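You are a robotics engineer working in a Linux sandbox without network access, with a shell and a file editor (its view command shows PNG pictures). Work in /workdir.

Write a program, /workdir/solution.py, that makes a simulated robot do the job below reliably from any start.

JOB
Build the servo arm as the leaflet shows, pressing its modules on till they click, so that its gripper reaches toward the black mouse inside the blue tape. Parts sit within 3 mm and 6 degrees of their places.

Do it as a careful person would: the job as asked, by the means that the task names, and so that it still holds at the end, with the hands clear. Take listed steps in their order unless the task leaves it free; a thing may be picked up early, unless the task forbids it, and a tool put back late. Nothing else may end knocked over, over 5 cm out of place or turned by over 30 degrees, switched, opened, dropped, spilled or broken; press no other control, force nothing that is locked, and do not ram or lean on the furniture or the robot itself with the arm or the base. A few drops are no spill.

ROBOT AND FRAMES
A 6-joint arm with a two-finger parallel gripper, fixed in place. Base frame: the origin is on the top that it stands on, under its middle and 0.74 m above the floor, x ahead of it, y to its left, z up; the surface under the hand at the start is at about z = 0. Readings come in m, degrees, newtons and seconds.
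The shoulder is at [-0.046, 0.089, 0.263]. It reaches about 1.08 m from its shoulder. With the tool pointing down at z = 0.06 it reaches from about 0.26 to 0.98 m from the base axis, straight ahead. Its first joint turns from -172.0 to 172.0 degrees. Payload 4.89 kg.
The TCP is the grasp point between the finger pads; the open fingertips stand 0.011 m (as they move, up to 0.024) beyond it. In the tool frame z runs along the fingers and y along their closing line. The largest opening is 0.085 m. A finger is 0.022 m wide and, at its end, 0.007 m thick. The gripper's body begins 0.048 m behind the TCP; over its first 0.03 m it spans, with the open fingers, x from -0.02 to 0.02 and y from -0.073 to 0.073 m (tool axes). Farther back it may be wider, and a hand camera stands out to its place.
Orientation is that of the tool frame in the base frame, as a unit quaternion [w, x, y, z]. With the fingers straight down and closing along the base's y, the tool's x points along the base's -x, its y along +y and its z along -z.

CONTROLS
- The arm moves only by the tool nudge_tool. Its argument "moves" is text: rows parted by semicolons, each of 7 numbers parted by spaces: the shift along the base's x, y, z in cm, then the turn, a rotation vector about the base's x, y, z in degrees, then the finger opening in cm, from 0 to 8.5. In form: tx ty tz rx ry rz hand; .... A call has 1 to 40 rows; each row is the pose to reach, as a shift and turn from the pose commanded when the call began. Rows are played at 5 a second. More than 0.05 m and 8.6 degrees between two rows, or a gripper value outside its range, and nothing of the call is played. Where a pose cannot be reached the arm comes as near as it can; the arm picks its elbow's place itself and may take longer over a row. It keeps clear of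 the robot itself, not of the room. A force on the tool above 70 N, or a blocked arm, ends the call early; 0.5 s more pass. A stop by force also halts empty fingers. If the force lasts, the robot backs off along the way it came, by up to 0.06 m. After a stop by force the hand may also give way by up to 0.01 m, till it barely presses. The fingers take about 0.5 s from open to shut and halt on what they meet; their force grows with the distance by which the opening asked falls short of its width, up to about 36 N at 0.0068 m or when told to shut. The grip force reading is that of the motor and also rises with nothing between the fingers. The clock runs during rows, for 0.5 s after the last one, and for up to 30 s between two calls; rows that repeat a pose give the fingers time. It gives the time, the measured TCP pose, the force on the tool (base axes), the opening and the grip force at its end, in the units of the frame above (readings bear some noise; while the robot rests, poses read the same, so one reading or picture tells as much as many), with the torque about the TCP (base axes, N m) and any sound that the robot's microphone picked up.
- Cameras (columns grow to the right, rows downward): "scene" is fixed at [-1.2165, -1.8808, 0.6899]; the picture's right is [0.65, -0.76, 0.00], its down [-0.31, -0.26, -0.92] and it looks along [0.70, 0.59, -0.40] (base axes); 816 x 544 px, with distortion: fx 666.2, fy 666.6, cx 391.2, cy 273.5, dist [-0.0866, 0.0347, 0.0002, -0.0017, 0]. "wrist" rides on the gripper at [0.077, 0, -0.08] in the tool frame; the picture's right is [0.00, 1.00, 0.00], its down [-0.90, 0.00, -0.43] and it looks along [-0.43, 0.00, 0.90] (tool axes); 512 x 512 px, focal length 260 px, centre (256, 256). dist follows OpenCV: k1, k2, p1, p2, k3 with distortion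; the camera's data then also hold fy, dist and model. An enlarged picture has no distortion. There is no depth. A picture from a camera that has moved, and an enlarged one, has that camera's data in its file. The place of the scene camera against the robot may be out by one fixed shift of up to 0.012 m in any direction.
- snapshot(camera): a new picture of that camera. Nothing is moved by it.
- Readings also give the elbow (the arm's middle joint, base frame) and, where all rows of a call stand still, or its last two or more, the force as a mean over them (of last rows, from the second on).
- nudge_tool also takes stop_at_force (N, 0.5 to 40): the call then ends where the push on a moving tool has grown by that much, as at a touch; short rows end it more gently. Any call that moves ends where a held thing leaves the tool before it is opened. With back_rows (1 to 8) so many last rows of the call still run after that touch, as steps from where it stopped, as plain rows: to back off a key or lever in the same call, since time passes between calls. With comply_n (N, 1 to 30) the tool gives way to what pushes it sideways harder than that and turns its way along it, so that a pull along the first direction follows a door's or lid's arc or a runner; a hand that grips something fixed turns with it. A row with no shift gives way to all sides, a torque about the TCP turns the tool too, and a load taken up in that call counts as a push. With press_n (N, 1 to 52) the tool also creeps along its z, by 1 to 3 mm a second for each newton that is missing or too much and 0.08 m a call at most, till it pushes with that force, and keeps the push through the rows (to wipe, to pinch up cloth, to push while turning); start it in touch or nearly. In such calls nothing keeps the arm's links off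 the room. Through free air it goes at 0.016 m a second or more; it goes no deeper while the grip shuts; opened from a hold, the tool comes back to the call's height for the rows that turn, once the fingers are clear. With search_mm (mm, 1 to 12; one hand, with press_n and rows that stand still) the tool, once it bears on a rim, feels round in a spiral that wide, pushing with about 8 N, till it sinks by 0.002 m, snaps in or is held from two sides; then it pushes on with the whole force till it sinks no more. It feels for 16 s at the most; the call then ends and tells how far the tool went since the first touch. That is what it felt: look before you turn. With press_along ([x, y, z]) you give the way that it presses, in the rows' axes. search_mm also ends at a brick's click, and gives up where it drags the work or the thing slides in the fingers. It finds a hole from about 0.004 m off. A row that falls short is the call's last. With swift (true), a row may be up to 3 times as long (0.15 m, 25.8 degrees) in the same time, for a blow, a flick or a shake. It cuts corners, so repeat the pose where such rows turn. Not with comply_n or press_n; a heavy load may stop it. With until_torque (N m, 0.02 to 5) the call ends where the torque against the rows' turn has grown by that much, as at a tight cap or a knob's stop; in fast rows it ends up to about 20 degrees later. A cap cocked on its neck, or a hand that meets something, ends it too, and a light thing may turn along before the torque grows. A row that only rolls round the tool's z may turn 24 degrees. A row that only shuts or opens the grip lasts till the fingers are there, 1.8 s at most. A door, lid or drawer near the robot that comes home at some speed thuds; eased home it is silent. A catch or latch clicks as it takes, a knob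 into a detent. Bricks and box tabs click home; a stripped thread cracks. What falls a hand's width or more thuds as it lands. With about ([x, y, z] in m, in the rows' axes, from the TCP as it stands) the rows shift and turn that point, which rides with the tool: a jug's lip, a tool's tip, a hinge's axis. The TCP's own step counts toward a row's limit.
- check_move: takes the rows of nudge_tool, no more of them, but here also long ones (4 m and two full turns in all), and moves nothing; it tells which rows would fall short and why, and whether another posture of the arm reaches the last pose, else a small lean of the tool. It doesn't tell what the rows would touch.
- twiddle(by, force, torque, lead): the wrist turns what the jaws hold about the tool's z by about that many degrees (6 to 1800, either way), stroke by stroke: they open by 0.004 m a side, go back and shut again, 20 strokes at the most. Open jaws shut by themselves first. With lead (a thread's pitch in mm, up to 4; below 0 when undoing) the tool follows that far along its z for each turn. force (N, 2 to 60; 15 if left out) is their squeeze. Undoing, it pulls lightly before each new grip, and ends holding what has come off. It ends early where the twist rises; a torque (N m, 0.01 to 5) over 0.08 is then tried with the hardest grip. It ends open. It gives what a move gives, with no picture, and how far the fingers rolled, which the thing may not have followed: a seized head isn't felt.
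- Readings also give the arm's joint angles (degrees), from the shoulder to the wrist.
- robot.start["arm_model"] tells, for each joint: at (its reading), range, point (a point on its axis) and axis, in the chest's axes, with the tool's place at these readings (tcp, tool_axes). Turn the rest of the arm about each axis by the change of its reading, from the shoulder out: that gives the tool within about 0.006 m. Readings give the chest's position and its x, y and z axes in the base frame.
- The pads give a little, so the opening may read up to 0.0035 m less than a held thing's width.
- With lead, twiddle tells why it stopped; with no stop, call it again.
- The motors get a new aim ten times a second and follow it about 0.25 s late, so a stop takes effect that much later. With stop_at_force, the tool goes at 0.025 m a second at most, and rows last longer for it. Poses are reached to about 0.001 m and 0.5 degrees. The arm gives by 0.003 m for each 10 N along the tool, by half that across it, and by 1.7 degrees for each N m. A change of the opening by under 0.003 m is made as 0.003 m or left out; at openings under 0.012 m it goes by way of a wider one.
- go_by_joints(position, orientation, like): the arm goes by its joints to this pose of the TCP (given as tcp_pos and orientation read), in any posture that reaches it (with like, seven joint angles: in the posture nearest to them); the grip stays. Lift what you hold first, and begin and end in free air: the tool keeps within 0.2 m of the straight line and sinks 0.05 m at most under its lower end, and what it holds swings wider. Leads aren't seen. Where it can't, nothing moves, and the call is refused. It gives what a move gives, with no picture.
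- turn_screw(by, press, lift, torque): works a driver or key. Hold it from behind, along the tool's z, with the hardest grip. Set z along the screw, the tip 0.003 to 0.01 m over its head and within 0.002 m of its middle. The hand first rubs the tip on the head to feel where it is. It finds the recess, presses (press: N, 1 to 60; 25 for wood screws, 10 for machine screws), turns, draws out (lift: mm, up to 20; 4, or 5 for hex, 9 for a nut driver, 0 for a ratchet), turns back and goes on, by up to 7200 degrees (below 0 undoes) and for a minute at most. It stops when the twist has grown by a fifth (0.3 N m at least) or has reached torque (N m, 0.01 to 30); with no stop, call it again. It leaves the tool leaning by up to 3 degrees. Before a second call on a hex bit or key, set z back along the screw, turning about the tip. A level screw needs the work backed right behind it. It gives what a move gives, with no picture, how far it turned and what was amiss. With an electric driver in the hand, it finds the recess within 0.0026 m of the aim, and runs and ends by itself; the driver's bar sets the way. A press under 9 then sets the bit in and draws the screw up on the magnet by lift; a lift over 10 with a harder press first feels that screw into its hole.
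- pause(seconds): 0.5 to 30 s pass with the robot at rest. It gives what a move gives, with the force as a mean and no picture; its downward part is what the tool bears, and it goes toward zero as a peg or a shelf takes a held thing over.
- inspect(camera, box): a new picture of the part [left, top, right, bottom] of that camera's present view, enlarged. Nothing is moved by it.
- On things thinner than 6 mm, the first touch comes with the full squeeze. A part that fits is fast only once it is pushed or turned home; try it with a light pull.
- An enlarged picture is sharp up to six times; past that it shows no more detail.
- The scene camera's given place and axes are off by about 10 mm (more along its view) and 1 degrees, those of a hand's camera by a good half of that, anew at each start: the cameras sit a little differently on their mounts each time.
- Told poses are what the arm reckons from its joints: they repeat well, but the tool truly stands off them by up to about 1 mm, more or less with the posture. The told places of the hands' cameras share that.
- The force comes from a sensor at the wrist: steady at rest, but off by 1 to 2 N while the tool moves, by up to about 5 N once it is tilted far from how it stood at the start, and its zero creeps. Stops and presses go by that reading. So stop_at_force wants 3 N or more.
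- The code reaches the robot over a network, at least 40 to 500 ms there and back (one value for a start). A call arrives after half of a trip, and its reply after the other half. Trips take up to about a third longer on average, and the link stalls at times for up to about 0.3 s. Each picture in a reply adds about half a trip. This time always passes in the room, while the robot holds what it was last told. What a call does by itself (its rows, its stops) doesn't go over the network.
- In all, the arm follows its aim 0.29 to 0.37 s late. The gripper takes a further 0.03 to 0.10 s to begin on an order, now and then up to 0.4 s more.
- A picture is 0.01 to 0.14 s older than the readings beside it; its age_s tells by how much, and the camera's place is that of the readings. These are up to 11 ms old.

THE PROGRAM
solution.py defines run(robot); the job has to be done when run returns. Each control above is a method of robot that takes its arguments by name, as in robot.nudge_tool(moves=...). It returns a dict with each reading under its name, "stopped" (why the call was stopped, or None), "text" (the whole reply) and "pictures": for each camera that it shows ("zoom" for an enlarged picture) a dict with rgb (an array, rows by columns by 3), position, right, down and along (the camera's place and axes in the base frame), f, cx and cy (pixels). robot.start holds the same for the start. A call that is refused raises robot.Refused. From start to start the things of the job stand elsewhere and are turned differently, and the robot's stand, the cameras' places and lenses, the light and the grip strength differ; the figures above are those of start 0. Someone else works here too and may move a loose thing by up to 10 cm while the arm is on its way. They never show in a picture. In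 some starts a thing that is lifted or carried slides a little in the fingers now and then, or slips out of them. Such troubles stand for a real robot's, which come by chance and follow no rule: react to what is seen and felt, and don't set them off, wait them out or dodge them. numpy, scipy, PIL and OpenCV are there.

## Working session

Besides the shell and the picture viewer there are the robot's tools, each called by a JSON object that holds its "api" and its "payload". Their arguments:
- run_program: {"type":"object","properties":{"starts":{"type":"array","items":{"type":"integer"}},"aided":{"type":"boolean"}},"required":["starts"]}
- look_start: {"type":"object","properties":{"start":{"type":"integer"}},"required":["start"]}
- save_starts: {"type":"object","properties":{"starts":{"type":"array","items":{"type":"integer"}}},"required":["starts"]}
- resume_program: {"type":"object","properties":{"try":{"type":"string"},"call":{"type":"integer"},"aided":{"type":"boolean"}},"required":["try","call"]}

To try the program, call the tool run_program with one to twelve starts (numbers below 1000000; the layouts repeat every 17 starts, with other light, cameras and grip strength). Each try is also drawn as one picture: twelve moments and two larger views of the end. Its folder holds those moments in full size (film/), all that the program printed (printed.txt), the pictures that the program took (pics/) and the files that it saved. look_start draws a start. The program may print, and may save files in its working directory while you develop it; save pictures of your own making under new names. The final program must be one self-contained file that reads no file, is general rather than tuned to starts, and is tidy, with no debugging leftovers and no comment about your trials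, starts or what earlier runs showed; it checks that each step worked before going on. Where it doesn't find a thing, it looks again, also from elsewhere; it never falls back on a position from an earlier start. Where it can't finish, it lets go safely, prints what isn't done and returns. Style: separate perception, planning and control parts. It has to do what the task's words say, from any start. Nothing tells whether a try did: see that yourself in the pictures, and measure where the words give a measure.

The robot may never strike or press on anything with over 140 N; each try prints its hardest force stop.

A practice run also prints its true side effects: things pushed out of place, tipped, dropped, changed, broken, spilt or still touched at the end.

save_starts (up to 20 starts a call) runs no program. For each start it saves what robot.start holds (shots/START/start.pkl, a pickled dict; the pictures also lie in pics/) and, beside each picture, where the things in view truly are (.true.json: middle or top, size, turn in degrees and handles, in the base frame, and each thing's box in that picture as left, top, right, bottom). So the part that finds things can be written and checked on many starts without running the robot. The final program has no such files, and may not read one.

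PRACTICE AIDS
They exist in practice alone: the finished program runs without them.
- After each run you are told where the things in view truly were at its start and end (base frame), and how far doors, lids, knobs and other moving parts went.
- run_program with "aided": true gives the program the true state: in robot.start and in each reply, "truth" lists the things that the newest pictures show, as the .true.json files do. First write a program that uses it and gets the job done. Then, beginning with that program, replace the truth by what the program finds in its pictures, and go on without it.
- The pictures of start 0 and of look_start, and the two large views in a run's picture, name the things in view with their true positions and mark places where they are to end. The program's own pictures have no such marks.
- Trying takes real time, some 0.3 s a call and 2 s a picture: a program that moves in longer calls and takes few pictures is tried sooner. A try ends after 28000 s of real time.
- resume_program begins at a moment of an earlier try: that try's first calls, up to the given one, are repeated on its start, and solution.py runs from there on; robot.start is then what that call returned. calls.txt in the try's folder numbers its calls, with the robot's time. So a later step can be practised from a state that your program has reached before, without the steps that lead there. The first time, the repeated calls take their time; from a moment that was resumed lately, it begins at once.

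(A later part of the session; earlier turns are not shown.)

{"api": "run_program", "payload": {"starts": [0,1,2,3,4,5], "aided": true}}

```text
start 0: the program ran to its end; ended at 341 s after 196 calls; force stops 0; side effects: none; picture: runs/018_start0/film.png
truly, at the start (base frame, m): arm battery middle [0.376, 0.408, 0.013], turned -5.0 degrees; black mouse middle [0.584, 0.326, 0.016], turned -173.0 degrees; servo controller middle [0.394, -0.067, 0.012], turned 57.0 degrees; red stop button middle [0.328, 0.253, 0.013], turned -172.0 degrees; base servo middle [0.847, 0.147, 0.024], turned 128.0 degrees; turntable middle [1.055, 0.096, 0.012], turned -108.0 degrees; shoulder servo middle [0.916, 0.137, 0.024], turned -169.0 degrees; upper arm link middle [0.785, 0.047, 0.039], turned -89.0 degrees; blue elbow servo middle [0.932, -0.027, 0.024], turned 68.0 degrees; forearm tube middle [0.798, 0.328, 0.013], turned 1.0 degrees; counterweight middle [0.867, 0.216, 0.008], turned 36.0 degrees; wrist servo middle [0.597, -0.066, 0.033], turned -27.0 degrees; small gripper middle [0.643, 0.016, 0.06], turned 55.0 degrees; white camera middle [0.382, 0.253, 0.013], turned -60.0 degrees; board leaflet middle [0.005, 0.479, 0.133], turned 0.0 degrees; green terminal block middle [0.197, 0.255, 0.011], turned 0.0 degrees
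truly, at the end (base frame, m): black mouse middle [0.584, 0.326, 0.016], turned -173.0 degrees; servo controller middle [0.394, -0.067, 0.012], turned 57.0 degrees; base servo middle [0.847, 0.147, 0.024], turned 128.0 degrees; turntable middle [1.055, 0.096, 0.012], turned -108.0 degrees; shoulder servo middle [0.916, 0.137, 0.024], turned -169.0 degrees; upper arm link middle [0.785, 0.047, 0.039], turned -89.0 degrees; blue elbow servo middle [0.932, -0.027, 0.024], turned 68.0 degrees; forearm tube middle [0.798, 0.328, 0.013], turned 1.0 degrees; counterweight middle [0.867, 0.216, 0.008], turned 36.0 degrees; wrist servo middle [0.597, -0.066, 0.033], turned -27.0 degrees; small gripper middle [0.643, 0.016, 0.06], turned 55.0 degrees; white camera middle [0.382, 0.253, 0.013], turned -60.0 degrees; arm base board middle [0.655, 0.17, 0.019], turned 0.0 degrees
[22 37s]    calibrate [0.95 0.99 0.89 0.95 0.94 0.93] [654.84 169.43   0.68] [-0.06 -0.01 -0.04] mount [ 78.02  -3.84 -81.39] (0.3s)
[82 118s]    recognise 107 spots, missing ['battery'] (55.5s)
[126 218s]    recognise 60 spots, missing ['battery'] (0.5s)
[194 326s]    recognise 68 spots, missing ['battery'] (0.8s)
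[194 326s] surveyed 6070
Stopped: the battery was not found.
[194 326s] withdraw
Not built in: battery, mouse, stop button, controller, base servo, turntable, shoulder servo, upper arm link, elbow servo, forearm, counterweight, wrist servo, gripper, camera
[196 341s] end cpu 90

start 1: the program ran to its end; ended at 2596 s after 1297 calls; force stops 0; side effects: none; picture: runs/018_start1/film.png
truly, at the start (base frame, m): arm battery middle [0.355, 0.308, 0.013], turned -16.0 degrees; black mouse middle [0.446, 0.368, 0.016], turned -79.0 degrees; servo controller middle [0.598, -0.013, 0.012], turned -92.0 degrees; base servo middle [0.84, 0.347, 0.024], turned -35.0 degrees; turntable middle [0.678, 0.063, 0.012], turned -68.0 degrees; shoulder servo middle [0.835, 0.282, 0.024], turned -173.0 degrees; upper arm link middle [0.856, 0.214, 0.039], turned -116.0 degrees; blue elbow servo middle [1.001, 0.217, 0.024], turned 151.0 degrees; forearm tube middle [0.63, 0.391, 0.013], turned 10.0 degrees; counterweight middle [0.789, 0.147, 0.008], turned -133.0 degrees; wrist servo middle [0.269, 0.275, 0.033], turned -128.0 degrees; small gripper middle [0.414, 0.118, 0.06], turned -131.0 degrees; arm base board middle [0.605, 0.22, 0.019], turned 0.0 degrees; wooden gripper stand middle [0.305, 0.165, 0.047], turned 0.0 degrees; arm leaflet middle [0.591, 0.536, 0.133], turned 0.0 degrees
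truly, at the end (base frame, m): arm battery middle [0.601, 0.172, 0.029], turned 0.0 degrees; black mouse middle [0.52, 0.255, 0.03], turned 0.0 degrees; servo controller middle [0.683, 0.172, 0.029], turned 0.0 degrees; red stop button middle [0.52, 0.172, 0.03], turned -89.0 degrees; base servo middle [0.67, 0.255, 0.04], turned 0.0 degrees; turntable middle [0.68, 0.255, 0.066], turned -1.0 degrees; shoulder servo middle [0.688, 0.255, 0.091], turned 0.0 degrees; upper arm link middle [0.68, 0.255, 0.144], turned 180.0 degrees; blue elbow servo middle [0.688, 0.255, 0.197], turned 0.0 degrees; forearm tube middle [0.641, 0.255, 0.224], turned 0.0 degrees; counterweight middle [0.789, 0.147, 0.008], turned -133.0 degrees; wrist servo middle [0.269, 0.275, 0.033], turned -128.0 degrees; small gripper middle [0.414, 0.118, 0.06], turned -131.0 degrees; white camera middle [0.377, 0.393, 0.013], turned -168.0 degrees; arm base board middle [0.605, 0.22, 0.019], turned 0.0 degrees
.12 -5.93 -0.05] [-0.    0.    0.64] (0.1s)
[1171 2327s] find_again counterweight
[1180 2342s]    seek counterweight 1.02 [789.   147.02  -0.14] up [-0. -0.  1.] (2.0s)
[1183 2353s]    examine counterweight 0.51 [-5.46 -6.09 -0.05] [-0.   0.   0.8] (0.1s)
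[1183 2353s] find_again counterweight
[1192 2368s]    seek counterweight 1.02 [788.96 147.02  -0.16] up [-0. -0.  1.] (1.7s)
[1195 2378s]    examine counterweight 0.49 [-5.36 -6.03 -0.05] [-0.    0.    0.59] (0.1s)
the counterweight could not be approached; trying again
[1195 2378s] recover
[1197 2382s] find_again counterweight
[1206 2396s]    seek counterweight 1.02 [789.01 146.99  -0.1 ] up [-0. -0.  1.] (2.4s)
[1209 2408s]    examine counterweight 0.51 [-5.46 -6.14 -0.05] [-0.    0.    0.71] (0.1s)
[1209 2408s] find_again counterweight
[1218 2422s]    seek counterweight 1.02 [789.   147.01  -0.09] up [-0. -0.  1.] (2.2s)
[1221 2433s]    examine counterweight 0.49 [-5.21 -6.03 -0.05] [-0.    0.    0.83] (0.1s)
[1221 2433s] find_again counterweight
[1230 2448s]    seek counterweight 1.02 [788.93 146.87  -0.06] up [-0. -0.  1.] (1.9s)
[1233 2459s]    examine counterweight 0.50 [-5.33 -6.   -0.05] [-0.    0.    0.67] (0.1s)
[1233 2459s] find_again counterweight
[1242 2474s]    seek counterweight 1.02 [789.03 146.92  -0.09] up [-0. -0.  1.] (1.6s)
[1245 2484s]    examine counterweight 0.51 [-5.6  -6.16 -0.05] [-0.    0.    0.64] (0.1s)
[1245 2484s] find_again counterweight
[1254 2499s]    seek counterweight 1.02 [789.   146.95  -0.14] up [-0. -0.  1.] (1.6s)
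[1257 2510s]    examine counterweight 0.50 [-5.41 -6.1  -0.05] [-0.    0.    0.86] (0.1s)
[1257 2510s] find_again counterweight
[1266 2524s]    seek counterweight 1.02 [789.17 147.01  -0.16] up [-0. -0.  1.] (1.7s)
[1269 2535s]    examine counterweight 0.50 [-5.49 -6.14 -0.05] [-0.    0.    0.67] (0.1s)
[1269 2535s] find_again counterweight
[1278 2550s]    seek counterweight 1.02 [788.96 147.07  -0.  ] up [-0. -0.  1.] (1.6s)
[1281 2560s]    examine counterweight 0.50 [-5.17 -6.13 -0.05] [-0.    0.    1.05] (0.1s)
[1281 2560s] find_again counterweight
[1290 2575s]    seek counterweight 1.02 [789.   147.03  -0.07] up [-0. -0.  1.] (1.6s)
[1293 2585s]    examine counterweight 0.50 [-5.39 -6.18 -0.05] [-0.    0.    0.62] (0.1s)
the counterweight could not be approached; trying again
[1293 2585s] recover
Stopped: the counterweight could not be built in.
[1295 2589s] withdraw
Not built in: counterweight, wrist servo, gripper, camera
[1297 2596s] end cpu 330

start 2: the program ran to its end; ended at 814 s after 449 calls; force stops 0; side effects: none; picture: runs/018_start2/film.png
truly, at the start (base frame, m): arm battery middle [0.288, -0.382, 0.013], turned -113.0 degrees; black mouse middle [0.663, -0.21, 0.016], turned -55.0 degrees; servo controller middle [0.374, -0.022, 0.012], turned 142.0 degrees; red stop button middle [0.554, -0.119, 0.013], turned -94.0 degrees; base servo middle [0.942, -0.436, 0.024], turned -115.0 degrees; turntable middle [0.7, -0.742, 0.012], turned 93.0 degrees; shoulder servo middle [0.8, -0.545, 0.024], turned 101.0 degrees; upper arm link middle [0.742, -0.59, 0.039], turned 149.0 degrees; blue elbow servo middle [0.696, -0.526, 0.024], turned 74.0 degrees; forearm tube middle [0.919, -0.573, 0.013], turned 32.0 degrees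; counterweight middle [0.527, -0.546, 0.008], turned 154.0 degrees; wrist servo middle [0.459, -0.149, 0.033], turned -79.0 degrees; small gripper middle [0.348, -0.431, 0.06], turned 91.0 degrees; white camera middle [0.494, 0.003, 0.013], turned 40.0 degrees; arm base board middle [0.583, -0.343, 0.019], turned -45.0 degrees; wooden gripper stand middle [0.332, -0.17, 0.047], turned -45.0 degrees
truly, at the end (base frame, m): arm battery middle [0.546, -0.373, 0.029], turned -45.0 degrees; black mouse middle [0.547, -0.258, 0.03], turned -45.0 degrees; servo controller middle [0.605, -0.432, 0.029], turned -45.0 degrees; red stop button middle [0.489, -0.317, 0.03], turned -42.0 degrees; base servo middle [0.654, -0.364, 0.04], turned -45.0 degrees; turntable middle [0.661, -0.371, 0.066], turned 135.0 degrees; shoulder servo middle [0.802, -0.545, 0.024], turned 101.0 degrees; upper arm link middle [0.742, -0.59, 0.039], turned 149.0 degrees; blue elbow servo middle [0.696, -0.526, 0.024], turned 74.0 degrees; forearm tube middle [0.919, -0.573, 0.013], turned 32.0 degrees; counterweight middle [0.527, -0.546, 0.008], turned 154.0 degrees; wrist servo middle [0.459, -0.149, 0.033], turned -79.0 degrees; small gripper middle [0.348, -0.431, 0.06], turned 91.0 degrees; white camera middle [0.494, 0.003, 0.013], turned 40.0 degrees; arm base board middle [0.583, -0.343, 0.019], turned -45.0 degrees
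 0.04 -0.04  0.1 ] [-0.01 -0.   -0.13] (0.2s)
the fingers did not close on the shoulder servo; trying again
[355 614s] recover
[357 617s] find_again shoulder servo
[366 629s]    seek shoulder servo 0.87 [ 802.08 -552.27    0.28] up [-0. -0.  1.] (4.4s)
[366 629s]    plan_remedy shoulder servo lean 0 room 9.0 from [ 802.08 -552.27    0.28] to [ 794.69 -479.01    0.36] up [0. 0. 1.] (2.6s)
[369 644s]    examine shoulder servo 0.86 [-0.08 -0.11  0.12] [-0.01 -0.   -0.22] (0.2s)
the fingers did not close on the shoulder servo; trying again
[373 652s] recover
[375 654s] find_again shoulder servo
[384 667s]    seek shoulder servo 0.88 [ 802.29 -552.42    0.35] up [ 0. -0.  1.] (4.2s)
[384 667s]    plan_remedy shoulder servo lean 0 room 9.0 from [ 802.29 -552.42    0.35] to [ 794.69 -479.01    0.36] up [0. 0. 1.] (2.6s)
[387 682s]    examine shoulder servo 0.84 [0.06 0.04 0.13] [-0.01 -0.    0.08] (0.2s)
the fingers did not close on the shoulder servo; trying again
[391 689s] recover
[393 692s] find_again shoulder servo
[402 704s]    seek shoulder servo 0.86 [ 802.4  -552.3     0.35] up [ 0. -0.  1.] (4.3s)
[402 704s]    plan_remedy shoulder servo lean 0 room 9.0 from [ 802.4  -552.3     0.35] to [ 794.69 -479.01    0.36] up [0. 0. 1.] (2.6s)
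[405 719s]    examine shoulder servo 0.84 [-0.29  0.04  0.11] [-0.01 -0.   -0.07] (0.3s)
the fingers did not close on the shoulder servo; trying again
[409 727s] recover
[411 730s] find_again shoulder servo
[420 742s]    seek shoulder servo 0.86 [ 802.85 -552.16    0.35] up [-0. -0.  1.] (5.5s)
[420 742s]    plan_remedy shoulder servo lean 0 room 9.0 from [ 802.85 -552.16    0.35] to [ 794.69 -479.01    0.36] up [0. 0. 1.] (2.9s)
[423 759s]    examine shoulder servo 0.84 [-0.24 -0.11  0.14] [-0.01 -0.   -0.12] (0.3s)
the fingers did not close on the shoulder servo; trying again
[427 766s] recover
[429 769s] find_again shoulder servo
[438 782s]    seek shoulder servo 0.87 [ 802.57 -552.42    0.22] up [ 0. -0.  1.] (4.8s)
[438 782s]    plan_remedy shoulder servo lean 0 room 9.0 from [ 802.57 -552.42    0.22] to [ 794.69 -479.01    0.36] up [0. 0. 1.] (3.7s)
[441 798s]    examine shoulder servo 0.84 [-0.02 -0.14  0.15] [-0.02 -0.   -0.07] (0.2s)
the fingers did not close on the shoulder servo; trying again
[445 805s] recover
Stopped: the shoulder servo could not be built in.
[447 808s] withdraw
Not built in: shoulder servo, upper arm link, elbow servo, forearm, counterweight, wrist servo, gripper, camera
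[449 814s] end cpu 168

start 3: the program ran to its end; ended at 957 s after 515 calls; force stops 0; side effects: none; picture: runs/018_start3/film.png
truly, at the start (base frame, m): arm battery middle [0.445, 0.2, 0.013], turned 4.0 degrees; black mouse middle [0.459, 0.431, 0.016], turned 178.0 degrees; servo controller middle [0.302, 0.113, 0.012], turned -155.0 degrees; red stop button middle [0.47, 0.054, 0.013], turned -8.0 degrees; base servo middle [0.921, 0.335, 0.024], turned 83.0 degrees; turntable middle [0.977, 0.183, 0.012], turned 120.0 degrees; shoulder servo middle [0.889, 0.096, 0.024], turned -17.0 degrees; upper arm link middle [0.816, 0.437, 0.039], turned 147.0 degrees; blue elbow servo middle [0.972, 0.465, 0.024], turned -63.0 degrees; forearm tube middle [0.661, 0.419, 0.013], turned -20.0 degrees; counterweight middle [0.853, 0.271, 0.008], turned -64.0 degrees; wrist servo middle [0.415, 0.282, 0.033], turned -165.0 degrees; small gripper middle [0.346, 0.401, 0.06], turned -113.0 degrees; white camera middle [0.53, 0.131, 0.013], turned -166.0 degrees; wooden gripper stand middle [0.355, 0.215, 0.047], turned 0.0 degrees; orange relay middle [0.195, 0.25, 0.011], turned 0.0 degrees
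truly, at the end (base frame, m): arm battery middle [0.649, 0.221, 0.029], turned 1.0 degrees; black mouse middle [0.57, 0.305, 0.03], turned 0.0 degrees; red stop button middle [0.612, 0.265, 0.029], turned -124.0 degrees; base servo middle [0.921, 0.335, 0.024], turned 83.0 degrees; turntable middle [0.977, 0.183, 0.012], turned 120.0 degrees; shoulder servo middle [0.889, 0.096, 0.024], turned -17.0 degrees; upper arm link middle [0.816, 0.437, 0.039], turned 147.0 degrees; blue elbow servo middle [0.972, 0.465, 0.024], turned -63.0 degrees; forearm tube middle [0.661, 0.419, 0.013], turned -20.0 degrees; counterweight middle [0.853, 0.271, 0.008], turned -64.0 degrees; wrist servo middle [0.415, 0.282, 0.033], turned -165.0 degrees; white camera middle [0.53, 0.131, 0.013], turned -166.0 degrees; arm base board middle [0.654, 0.269, 0.019], turned 0.0 degrees
up [-0.77 -0.63 -0.  ] (3.4s)
[283 517s]    seek stop button 0.00  (2.5s)
the stop button was not found; trying again
[283 517s] recover
[285 523s] find_again stop button
[294 538s]    seek stop button 0.34 [612.43 263.86  40.21] up [-0. -0. -1.] (1.5s)
[303 548s]    seek stop button 0.00  (2.8s)
[312 566s]    seek stop button 0.52 [196.67 247.48   0.25] up [ 0. -0.  1.] (3.2s)
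[321 587s]    seek stop button 0.00  (2.7s)
the stop button was not found; trying again
[321 587s] recover
[323 594s] find_again stop button
[332 608s]    seek stop button 0.36 [613.15 263.68  40.33] up [ 0.  0. -1.] (1.6s)
[341 619s]    seek stop button 0.00  (3.4s)
[350 637s]    seek stop button 0.51 [197.39 249.27  -0.5 ] up [-0. -0.  1.] (3.0s)
[359 658s]    seek stop button 0.00  (2.5s)
the stop button was not found; trying again
[359 658s] recover
[361 664s] find_again stop button
[370 678s]    seek stop button 0.36 [612.99 263.53  40.34] up [ 0. -0. -1.] (1.6s)
[379 690s]    seek stop button 0.00  (3.4s)
[388 708s]    seek stop button 0.53 [197.86 248.94  -0.57] up [-0.  0.  1.] (3.2s)
[397 729s]    seek stop button 0.00  (2.6s)
the stop button was not found; trying again
[397 729s] recover
[399 735s] find_again stop button
[408 749s]    seek stop button 0.35 [612.74 263.7   40.24] up [-0.  0. -1.] (1.5s)
[417 760s]    seek stop button 0.00  (2.9s)
[426 778s]    seek stop button 0.53 [200.15 244.88  14.75] up [-0.77 -0.63 -0.  ] (4.5s)
[435 800s]    seek stop button 0.00  (3.8s)
the stop button was not found; trying again
[435 800s] recover
[437 808s] find_again stop button
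[446 822s]    seek stop button 0.36 [612.11 263.95  40.25] up [-0.  0. -1.] (2.3s)
[455 834s]    seek stop button 0.00  (3.6s)
[464 853s]    seek stop button 0.49 [198.1  249.41  -0.46] up [ 0. -0.  1.] (4.2s)
[473 875s]    seek stop button 0.00  (2.7s)
the stop button was not found; trying again
[473 875s] recover
[475 881s] find_again stop button
[484 895s]    seek stop button 0.35 [613.19 263.48  40.35] up [ 0.  0. -1.] (1.4s)
[493 906s]    seek stop button 0.00  (3.0s)
[502 924s]    seek stop button 0.51 [197.4  247.33   0.2 ] up [-0.  0.  1.] (3.6s)
[511 945s]    seek stop button 0.00  (2.6s)
the stop button was not found; trying again
[511 945s] recover
Stopped: the stop button could not be built in.
[513 952s] withdraw
Not built in: stop button, controller, base servo, turntable, shoulder servo, upper arm link, elbow servo, forearm, counterweight, wrist servo, gripper, camera
[515 956s] end cpu 203

start 4: the program ran to its end; ended at 859 s after 460 calls; force stops 0; side effects: none; picture: runs/018_start4/film.png
truly, at the start (base frame, m): arm battery middle [0.437, -0.127, 0.013], turned -79.0 degrees; black mouse middle [0.526, -0.043, 0.016], turned 47.0 degrees; servo controller middle [0.271, -0.177, 0.012], turned 167.0 degrees; red stop button middle [0.488, -0.362, 0.013], turned 14.0 degrees; base servo middle [0.802, -0.302, 0.024], turned -95.0 degrees; turntable middle [0.73, -0.477, 0.012], turned 19.0 degrees; shoulder servo middle [0.671, -0.536, 0.024], turned 86.0 degrees; upper arm link middle [0.827, -0.528, 0.039], turned -98.0 degrees; blue elbow servo middle [0.941, -0.268, 0.024], turned -115.0 degrees; forearm tube middle [0.976, -0.519, 0.013], turned -152.0 degrees; counterweight middle [0.523, -0.44, 0.008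], turned 157.0 degrees; wrist servo middle [0.649, -0.13, 0.033], turned -58.0 degrees; small gripper middle [0.531, 0.12, 0.06], turned 169.0 degrees; white camera middle [0.695, -0.195, 0.013], turned 101.0 degrees; wooden gripper stand middle [0.332, -0.099, 0.047], turned -45.0 degrees
truly, at the end (base frame, m): arm battery middle [0.546, -0.302, 0.029], turned -45.0 degrees; black mouse middle [0.548, -0.187, 0.03], turned -46.0 degrees; servo controller middle [0.605, -0.361, 0.029], turned -45.0 degrees; red stop button middle [0.489, -0.246, 0.03], turned 47.0 degrees; base servo middle [0.785, -0.3, 0.01], turned -59.0 degrees; turntable middle [0.73, -0.477, 0.012], turned 19.0 degrees; shoulder servo middle [0.671, -0.536, 0.024], turned 86.0 degrees; upper arm link middle [0.827, -0.528, 0.039], turned -98.0 degrees; blue elbow servo middle [0.941, -0.268, 0.024], turned -115.0 degrees; forearm tube middle [0.976, -0.519, 0.013], turned -152.0 degrees; counterweight middle [0.523, -0.44, 0.008], turned 157.0 degrees; wrist servo middle [0.649, -0.13, 0.033], turned -58.0 degrees; small gripper middle [0.531, 0.12, 0.06], turned 169.0 degrees; white camera middle [0.695, -0.195, 0.013], turned 101.0 degrees; arm base board middle [0.583, -0.272, 0.019], turned -45.0 degrees
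9.17] to [ 824.07 -316.03   -0.52] up [0. 0. 1.] (2.1s)
[362 657s]    examine base servo 0.93 [-0.31  0.36  0.25] [ 0.   -0.   -0.12] (0.2s)
the fingers did not close on the base servo; trying again
[366 665s] recover
[368 668s] find_again base servo
[377 681s]    seek base servo 0.85 [ 803.23 -288.08    9.17] up [0. 1. 0.] (3.5s)
[377 681s]    plan_remedy base servo lean 30 room 8.2 from [ 803.23 -288.08    9.17] to [ 824.07 -316.03   -0.52] up [0. 0. 1.] (2.2s)
[380 694s]    examine base servo 0.93 [-0.29  0.38  0.18] [ 0. -0.  0.] (0.2s)
the fingers did not close on the base servo; trying again
[384 702s] recover
[386 705s] find_again base servo
[395 718s]    seek base servo 0.86 [ 803.67 -287.74    9.17] up [-0.  1.  0.] (3.5s)
[395 718s]    plan_remedy base servo lean 30 room 8.0 from [ 803.67 -287.74    9.17] to [ 824.07 -316.03   -0.52] up [0. 0. 1.] (2.2s)
[398 730s]    examine base servo 0.93 [-0.4   0.03  0.12] [ 0.   -0.   -0.09] (0.2s)
the fingers did not close on the base servo; trying again
[402 738s] recover
[404 742s] find_again base servo
[413 754s]    seek base servo 0.85 [ 804.13 -287.38    9.13] up [0. 1. 0.] (3.4s)
[413 754s]    plan_remedy base servo lean 30 room 7.8 from [ 804.13 -287.38    9.13] to [ 824.07 -316.03   -0.52] up [0. 0. 1.] (2.1s)
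[416 767s]    examine base servo 0.93 [-0.29 -0.1   0.04] [ 0.    0.   -0.06] (0.2s)
the fingers did not close on the base servo; trying again
[420 775s] recover
[422 778s] find_again base servo
[431 791s]    seek base servo 0.86 [ 804.87 -287.86    9.23] up [0. 1. 0.] (3.3s)
[431 791s]    plan_remedy base servo lean 30 room 7.7 from [ 804.87 -287.86    9.23] to [ 824.07 -316.03   -0.52] up [0. 0. 1.] (2.1s)
[434 803s]    examine base servo 0.93 [-0.53  0.04  0.04] [ 0.    0.   -0.08] (0.2s)
the fingers did not close on the base servo; trying again
[438 812s] recover
[440 815s] find_again base servo
[449 828s]    seek base servo 0.85 [ 805.02 -287.99    9.14] up [0. 1. 0.] (4.5s)
[449 828s]    plan_remedy base servo lean 30 room 8.1 from [ 805.02 -287.99    9.14] to [ 824.07 -316.03   -0.52] up [0. 0. 1.] (2.3s)
[452 841s]    examine base servo 0.93 [-0.37  0.23  0.1 ] [ 0.   -0.   -0.05] (0.2s)
the fingers did not close on the base servo; trying again
[456 850s] recover
Stopped: the base servo could not be built in.
[458 853s] withdraw
Not built in: base servo, turntable, shoulder servo, upper arm link, elbow servo, forearm, counterweight, wrist servo, gripper, camera
[460 858s] end cpu 160

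start 5: the program ran to its end; ended at 786 s after 491 calls; force stops 0; side effects: none; picture: runs/018_start5/film.png
truly, at the start (base frame, m): black mouse middle [0.56, 0.429, 0.016], turned -2.0 degrees; servo controller middle [0.456, 0.371, 0.012], turned -103.0 degrees; base servo middle [0.861, 0.395, 0.024], turned 48.0 degrees; turntable middle [0.685, 0.107, 0.012], turned 67.0 degrees; shoulder servo middle [0.842, 0.162, 0.024], turned 7.0 degrees; upper arm link middle [1.022, 0.118, 0.039], turned -159.0 degrees; blue elbow servo middle [0.939, 0.06, 0.024], turned -101.0 degrees; forearm tube middle [0.733, 0.435, 0.013], turned -14.0 degrees; counterweight middle [0.983, 0.32, 0.008], turned 32.0 degrees; wrist servo middle [0.6, 0.109, 0.033], turned -68.0 degrees; small gripper middle [0.262, 0.219, 0.06], turned -134.0 degrees; white camera middle [0.43, 0.269, 0.013], turned -66.0 degrees; wooden gripper stand middle [0.355, 0.215, 0.047], turned 0.0 degrees
truly, at the end (base frame, m): arm battery middle [0.651, 0.222, 0.029], turned 0.0 degrees; black mouse middle [0.571, 0.305, 0.03], turned 0.0 degrees; servo controller middle [0.734, 0.222, 0.029], turned 0.0 degrees; red stop button middle [0.571, 0.222, 0.03], turned -88.0 degrees; base servo middle [0.721, 0.305, 0.04], turned 0.0 degrees; turntable middle [0.731, 0.305, 0.066], turned 0.0 degrees; shoulder servo middle [0.738, 0.305, 0.091], turned 0.0 degrees; upper arm link middle [0.73, 0.305, 0.144], turned 180.0 degrees; blue elbow servo middle [0.738, 0.305, 0.197], turned 0.0 degrees; forearm tube middle [0.691, 0.305, 0.223], turned 0.0 degrees; counterweight middle [0.76, 0.305, 0.234], turned 0.0 degrees; wrist servo middle [0.595, 0.304, 0.215],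 turned 0.0 degrees; small gripper middle [0.57, 0.305, 0.162], turned 180.0 degrees; white camera middle [0.595, 0.305, 0.251], turned 0.0 degrees; arm base board middle [0.656, 0.27, 0.019], turned 0.0 degrees
0 []
[382 614s]       {'press_n': 12} h 0.4 [0.53 0.29] F [-1.5 -0.1 10.4] Tz -0.02 w 28.0 []
[383 616s]       {'press_n': 18} h 0.2 [0.23 0.49] F [-1.1 -0.6 16.1] Tz 0.0 w 28.0 []
[384 618s]       {'press_n': 22} h -0.7 [0.33 0.39] F [-4.2 -1.2 20.4] Tz 0.02 w 28.0 ['heard: snap']
[393 630s] build_in counterweight
[396 634s]    examine counterweight 0.84 [-0.26 -0.01 -0.04] [-0.    0.   -0.09] (0.1s)
[404 646s]    fit_mate [1.] [0.2  0.36 0.02] [-0.   -0.    0.01] (0.1s)
[406 651s]       {'stop_at_force': 5} h 0.8 [ 0.64 -0.08] F [0.3 0.6 2. ] Tz 0.01 w 28.0 ['stopped in row 14: touch']
[407 653s]       {'press_n': 12} h 0.7 [1.14 0.22] F [-0.1  0.3 10.7] Tz 0.0 w 28.0 []
[408 655s]       {'press_n': 18} h -0.6 [1.34 0.02] F [-0.6  0.1 15.5] Tz 0.01 w 28.0 ['heard: snap']
[417 668s] build_in wrist servo
[420 672s]    examine wrist servo 0.97 [ 0.08  0.33 -0.03] [-0.02  0.   -0.02] (0.2s)
[428 685s]    fit_mate [0.81] [0.   0.11 0.01] [-0. -0.  0.] (0.0s)
[430 690s]       {'stop_at_force': 5} h 0.4 [-0.02  0.17] F [0.9 1.  2.1] Tz -0.01 w 28.0 ['stopped in row 13: touch']
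[431 692s]       {'press_n': 12} h -0.4 [-0.22  0.27] F [-3.2  1.2 10.8] Tz 0.04 w 28.0 []
[432 693s]       {'press_n': 18} h -0.9 [-0.52  0.37] F [-5.4  0.8 17. ] Tz 0.07 w 28.0 []
[433 695s]       {'press_n': 22} h -1.7 [-0.72  0.57] F [-7.9  0.3 21. ] Tz 0.07 w 28.0 ['heard: snap']
[441 707s] build_in gripper
[444 711s]    examine gripper 0.91 [-0.11 -0.05 -0.04] [-0.   -0.01 -0.07] (0.1s)
[452 724s]    fit_mate [0.96] [-0.02  0.27 -0.  ] [-0.  0.  0.] (0.2s)
[454 728s]       {'stop_at_force': 5} h 12.1 [-0.2  -0.06] F [ 0.3 -0.2  0.1] Tz 0.0 w 22.7 ['stopped in row 6: touch']
[455 729s]       {'press_n': 10} h 4.5 [-0.6  -0.06] F [-3.4  0.3  9.7] Tz 0.05 w 22.7 []
[456 731s]       {'press_n': 12} h 4.2 [-0.7  -0.26] F [-4.4  0.8 11.2] Tz 0.05 w 22.7 []
[457 733s]       {'press_n': 18} h 3.0 [-0.9   0.54] F [-7.7 -0.6 16.6] Tz 0.01 w 22.7 ['heard: snap']
[466 746s] build_in camera
[469 750s]    examine camera 0.86 [-0.    0.32 -0.04] [ 0.   -0.   -0.35] (0.2s)
[477 762s]    fit_mate [0.95] [-0.71  0.09 -0.02] [-0.   -0.   -0.03] (0.2s)
[479 768s]       {'stop_at_force': 5} h -0.0 [ 0.44 -0.17] F [-0.4  0.3  5. ] Tz 0.01 w 24.1 []
[480 770s]       {'press_n': 12} h -0.7 [0.24 0.13] F [-2.4 -0.1 11.9] Tz 0.01 w 24.1 []
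[481 771s]       {'press_n': 18} h -2.1 [-0.26  0.33] F [-4.3 -0.3 15.6] Tz 0.01 w 24.1 ['heard: snap']
[489 783s] withdraw
The servo arm is built.
[491 786s] end cpu 113
```

```bash
cd /workdir && ls && wc -l src/*.py && cat mk.sh && cat dev/hooks.py && cat dev/lib.py && cat dev/ed.py
```

```text
dev
layouts.txt
mk.sh
pics
runs
shots
solution.py
src
start0
   223 src/10_geometry.py
   168 src/20_kit.py
   252 src/30_edges.py
   251 src/35_search.py
   168 src/37_survey.py
   446 src/40_planning.py
   136 src/50_control.py
   379 src/60_job.py
  2023 total
cd /workdir
case $1 in
 final) cat src/[1-6]*.py > solution.py;;
 survey) (cat src/[1-6]*.py dev/hooks.py; echo "SURVEY_ONLY=True") > solution.py;;
 *) cat src/[1-6]*.py dev/hooks.py > solution.py;;
esac
python -c "import solution"


import pickle as _pickle, sys as _sys, traceback as _tb, time as _time, copy as _copy
np.set_printoptions(suppress=True,precision=2,linewidth=200)
_NAMES={'arm battery':'battery','black mouse':'mouse','servo controller':'controller','red stop button':'stop button','blue elbow servo':'elbow servo','forearm tube':'forearm','small gripper':'gripper','white camera':'camera'}
_LOG=[]; _TR={}; _S={'calls':0,'b':None,'t':0,'stop':None}
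def _state(b):
    s=b.scene
    return dict(table=s.table,board=s.board,wall=s.wall,ground=s.ground,loose=dict(s.loose),built=dict(s.built),fix=[('L' if a is LEAFLET else 'S',p) for a,p in s.fixtures],mount=b.arm.lens.mount,colour=b.arm.lens.table,
                load=None if b.load is None else (b.load.name,PARTS[b.load.name].pinches.index(b.load.pinch),b.load.hold),in_hand=None if getattr(b,'in_hand',None) is None else (b.in_hand.place.copy(),b.in_hand.support))
def _say(*a): print(f"[{_S['calls']} {_S['t']:.0f}s]",*a)
_view=Arm.view
def _v(self,*a,**k):
    v=_view(self,*a,**k); f=_sys._getframe(1)
    _LOG.append(dict(tag=f.f_code.co_name,up=f.f_back.f_code.co_name,name=f.f_locals.get('name') or getattr(f.f_locals.get('load'),'name',None),jpg=cv2.imencode('.jpg',v.rgb,[1,97,cv2.IMWRITE_JPEG_SAMPLING_FACTOR,cv2.IMWRITE_JPEG_SAMPLING_FACTOR_444])[1],f=v.focal,c=v.centre+0.5,tool=v.tool,w=v.opening,call=_S['calls'],state=_state(_S['b']),truth=dict(_TR),fresh=_S.get('fresh')))
    return v
Arm.view=_v
def _wrapf(name,fmt):
    f=globals()[name]
    def g(*a,**k):
        t=_time.process_time(); r=f(*a,**k); m=fmt(a,r)
        if m: _say('  ',name,m,'(%.1fs)'%(_time.process_time()-t))
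        return r
    globals()[name]=g
def _pn(part): return [n for n,p in PARTS.items() if p is part or p.shape is part][0]
def _d(a,b): return f'{(b-a)[:3,3]} {turn_of(b[:3,:3]@a[:3,:3].T)}'
_wrapf('examine',lambda a,r:f'{_pn(a[0])} {r[0]:.2f} {_d(a[1],r[1])}')
_wrapf('seek',lambda a,r:f'{_pn(a[0])} {r[0]:.2f} '+('' if r[1] is None else f'{r[1][:3,3]} up {r[1][2,:3]}'))
_wrapf('slide_in_hand',lambda a,r:'None' if r is None else '' if np.allclose(r,np.eye(4)) else f'{apply(r,apply(a[1].place,a[0].middle))-apply(a[1].place,a[0].middle)} {turn_of(r)}')
_wrapf('refit_board',lambda a,r:f'{r.support} {_d(a[1],r.place)}')
_wrapf('fit_mate',lambda a,r:f'{r.support} {_d(a[1],r.place)}')
_wrapf('calibrate',lambda a,r:f'{r.support} {r.place[:3,3]} {turn_of(r.place)} mount {a[0].mount[:3,3]}')
_wrapf('recognise',lambda a,r:f'{len(a[1])} spots, missing {[n for n in a[0] if n not in r]}')
_wrapf('plan_remedy',lambda a,r:f'{a[2]} '+('None' if r is None else f'lean {np.degrees(np.arccos(-r[0].tool[2,2])):.0f} room {r[0].room:.1f} from {a[1].loose[a[2]][:3,3]} to {r[1][:3,3]} up {r[1][2,:3]}'))
def _wrapm(cls,name):
    f=getattr(cls,name)
    def g(self,*a,**k):
        _say(name,*[x for x in a if isinstance(x,str)]); return f(self,*a,**k)
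    setattr(cls,name,g)
for _n in ('build_in','find_again','recover','set_aside','push_home','put_down','withdraw'): _wrapm(Builder,_n)
_sv=Builder.survey
def _survey(self):
    _sv(self); _LOG.append(dict(tag='scene',state=_state(self),clutter=self.scene.clutter,truth=dict(_TR),call=_S['calls'],start={k:v for k,v in self.arm.robot.start.items() if k!='pictures'})); _say('surveyed',len(self.scene.clutter))
    if globals().get('SURVEY_ONLY'): raise SystemExit
Builder.survey=_survey
_init=Builder.__init__
def _i(self,robot): _S['b']=self; _init(self,robot)
Builder.__init__=_i
_play=Arm.play
def _p(self,tools,opening=None,**k):
    r=_play(self,tools,opening,**k); f=_sys._getframe(1)
    while f and 'end' not in f.f_locals: f=f.f_back
    extra=[l for l in r['text'].split('\n') if not any(l.startswith(x) for x in ('mean f','time_s','tcp_pos','orient','ft_','width','grip_f','joint','elbow','chest'))]
    if extra or 'press_n' in k or (k and f): _say('     ',k,'h %.1f'%(self.tool[2,3]-f.f_locals['end'][2,3]) if f else '',(self.tool-f.f_locals['end'])[:2,3] if f else self.tool[:3,3],'F',self.force,'Tz',self.torque[2],'w %.1f'%self.width,[e.split(';')[0].replace('the force on the tool changed by as much as was asked','touch')[:150] for e in extra])
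    return r
Arm.play=_p
_run=run
def run(robot):
    def wrap_(name):
        f=getattr(robot,name)
        def g(**k):
            r=f(**k); _S['calls']+=1; _S['t']=r.get('time_s',_S['t'])
            if name in ('snapshot','inspect'):
                _S['fresh']=[]
                for o in r.get('truth',[]) or []:
                    n=_NAMES.get(o['name'],o['name']); b=_S['b']; _S['fresh'].append(n)
                    if n in _TR and (n in PARTS or 'board' in n or 'stand' in n) and _S.get('last')!=n and np.linalg.norm(np.subtract(o['centre'],_TR[n]['centre']))>0.004 and not (b.load and b.load.name==n): _say('   TRUTH moved',n,_TR[n]['centre'],'->',o['centre'],o['yaw'],o.get('tilt'))
                    _TR[n]=o
                if _S['b'].load: _S['last']=_S['b'].load.name
            return r
        setattr(robot,name,g)
    for n in ('nudge_tool','snapshot','inspect','check_move','pause'): wrap_(n)
    try: _run(robot)
    except SystemExit: pass
    except Exception: print(_tb.format_exc())
    finally:
        _say('end cpu',round(_time.process_time())); _pickle.dump(_LOG,open('log.pkl','wb'))
import glob,pickle,sys,json,re
import numpy as np,cv2
sys.path.insert(0,'/workdir/dev')
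from mont import *
exec(''.join(open(f).read() for f in sorted(glob.glob('/workdir/src/[1-6]*.py'))))
np.set_printoptions(suppress=True,precision=2,linewidth=200)
NAMES={'arm battery':'battery','black mouse':'mouse','servo controller':'controller','red stop button':'stop button','blue elbow servo':'elbow servo','forearm tube':'forearm','small gripper':'gripper','white camera':'camera'}
def load(run):
    L=pickle.load(open(f'/workdir/runs/{run}/log.pkl','rb')); lens=Lens()
    for l in L:
        if l['tag']=='mount': lens.mount=l['mount']
    for l in L:
        if 'rgb' in l: l['v']=View(dict(rgb=l['rgb'],f=l['f'],cx=l['c'][0],cy=l['c'][1]),l['tool'],l['w'],lens)
    return L,lens
def wire(v,things,img=None,col=(0,255,0),k=1):
    im=cv2.resize(v.rgb if img is None else img,None,fx=k,fy=k,interpolation=cv2.INTER_CUBIC) if img is None else img
    for sh,T in things:
        for s in sh.solids:
            for e in s.edges:
                P=apply(T,e)
                if (apply(inverse(v.frame),P)[:,2]<5).any(): continue
                p=(v.pixels(P)+.5)*k-.5; cv2.line(im,tuple((p[0]*16).astype(int)),tuple((p[1]*16).astype(int)),col,1,cv2.LINE_AA,4)
    return im
def dots(v,sh,T,others=(),k=1,img=None,col=(0,255,0)):
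    im=cv2.resize(v.rgb,None,fx=k,fy=k,interpolation=cv2.INTER_CUBIC) if img is None else img
    o=outline(v,sh,T,others)
    for p in (o.pixels+.5)*k-.5: cv2.circle(im,tuple((p*16).astype(int)),14,col,-1,cv2.LINE_AA,4)
    return im
def start_of(s): return pickle.load(open(f'/workdir/shots/{s}/start.pkl','rb'))
def layout(s):
    out={}; on=False
    for line in open('/workdir/layouts.txt'):
        m=re.match(r'\s*(?:start|==)?\s*(\d+)\b',line)
        if not line.startswith('    '): on=bool(m) and int(m.group(1))==s; continue
        m=re.match(r'\s+(.+?)\s+(\[.*?\]) (\[.*?\]) (\S+)',line)
        if on and m: out[NAMES.get(m.group(1),m.group(1))]=(np.array(json.loads(m.group(2)))*1000,np.array(json.loads(m.group(3)))*1000,float(m.group(4)))
    return out
def tpose(o,shape): return pose((o[0][0],o[0][1],0),yaw=o[2])@pose((-shape.middle[0],-shape.middle[1],0))
def truth_of(L):
    T=[l for l in L if l['tag']=='truth'][0]['truth']
    sh=lambda n: PARTS[n].shape if n in PARTS else STAND if 'stand' in n else LEAFLET if 'leaflet' in n else BOARD if 'base board' in n else None
    return {n:tpose((np.array(o['centre'])*1000,0,o['yaw']),sh(n)) for n,o in T.items() if sh(n)}
def show(f):
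    f=np.moveaxis(f,0,-1)
    return np.hstack([np.clip(128+np.dstack([f[...,1]*.8-f[...,2]*.4,f[...,2]*.8,-f[...,1]*.8-f[...,2]*.4])*127-f[...,:1]*128,0,255),np.clip(128+127*np.dstack([f[...,3],f[...,4],-f[...,3]]),0,255)]).astype(np.uint8)
def load2(run):
    L=pickle.load(open(f'/workdir/runs/{run}/log.pkl','rb')); lens=Lens()
    st=[l for l in L if l['tag']=='scene']; st=(st[0] if st else L[-1])['state']; lens.mount=st['mount']; lens.table=st['colour']
    for l in L:
        if 'jpg' in l: l['v']=View(dict(rgb=cv2.imdecode(l['jpg'],1),f=l['f'],cx=l['c'][0],cy=l['c'][1]),l['tool'],l['w'],lens)
    return L,lens
def scene_of(st,clutter=None):
    s=Scene(st['table'],st['board'],st['wall'],st['ground'],dict(st['loose']),dict(st['built']),[(LEAFLET if k=='L' else STAND,p) for k,p in st['fix']])
    if clutter is not None: s.clutter=clutter
    return s
def tp(l,n):
    o=l['truth'][n]; sh=PARTS[n].shape if n in PARTS else BOARD
    return pose((o['centre'][0]*1000,o['centre'][1]*1000,o['centre'][2]*1000-sh.middle[2]),yaw=o['yaw'])@pose((-sh.middle[0],-sh.middle[1],0))
def sub(path,a,b):
    path='/workdir/src/'+path; s=open(path).read(); assert a in s,(path,a); open(path,'w').write(s.replace(a,b,1))
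def between(path,a,b,new):
    path='/workdir/src/'+path; s=open(path).read(); i=s.index(a); j=s.index(b,i) if b else len(s); open(path,'w').write(s[:i]+new+s[j:])
G,K,E,S,V,P,C,J='10_geometry.py','20_kit.py','30_edges.py','35_search.py','37_survey.py','40_planning.py','50_control.py','60_job.py'
```

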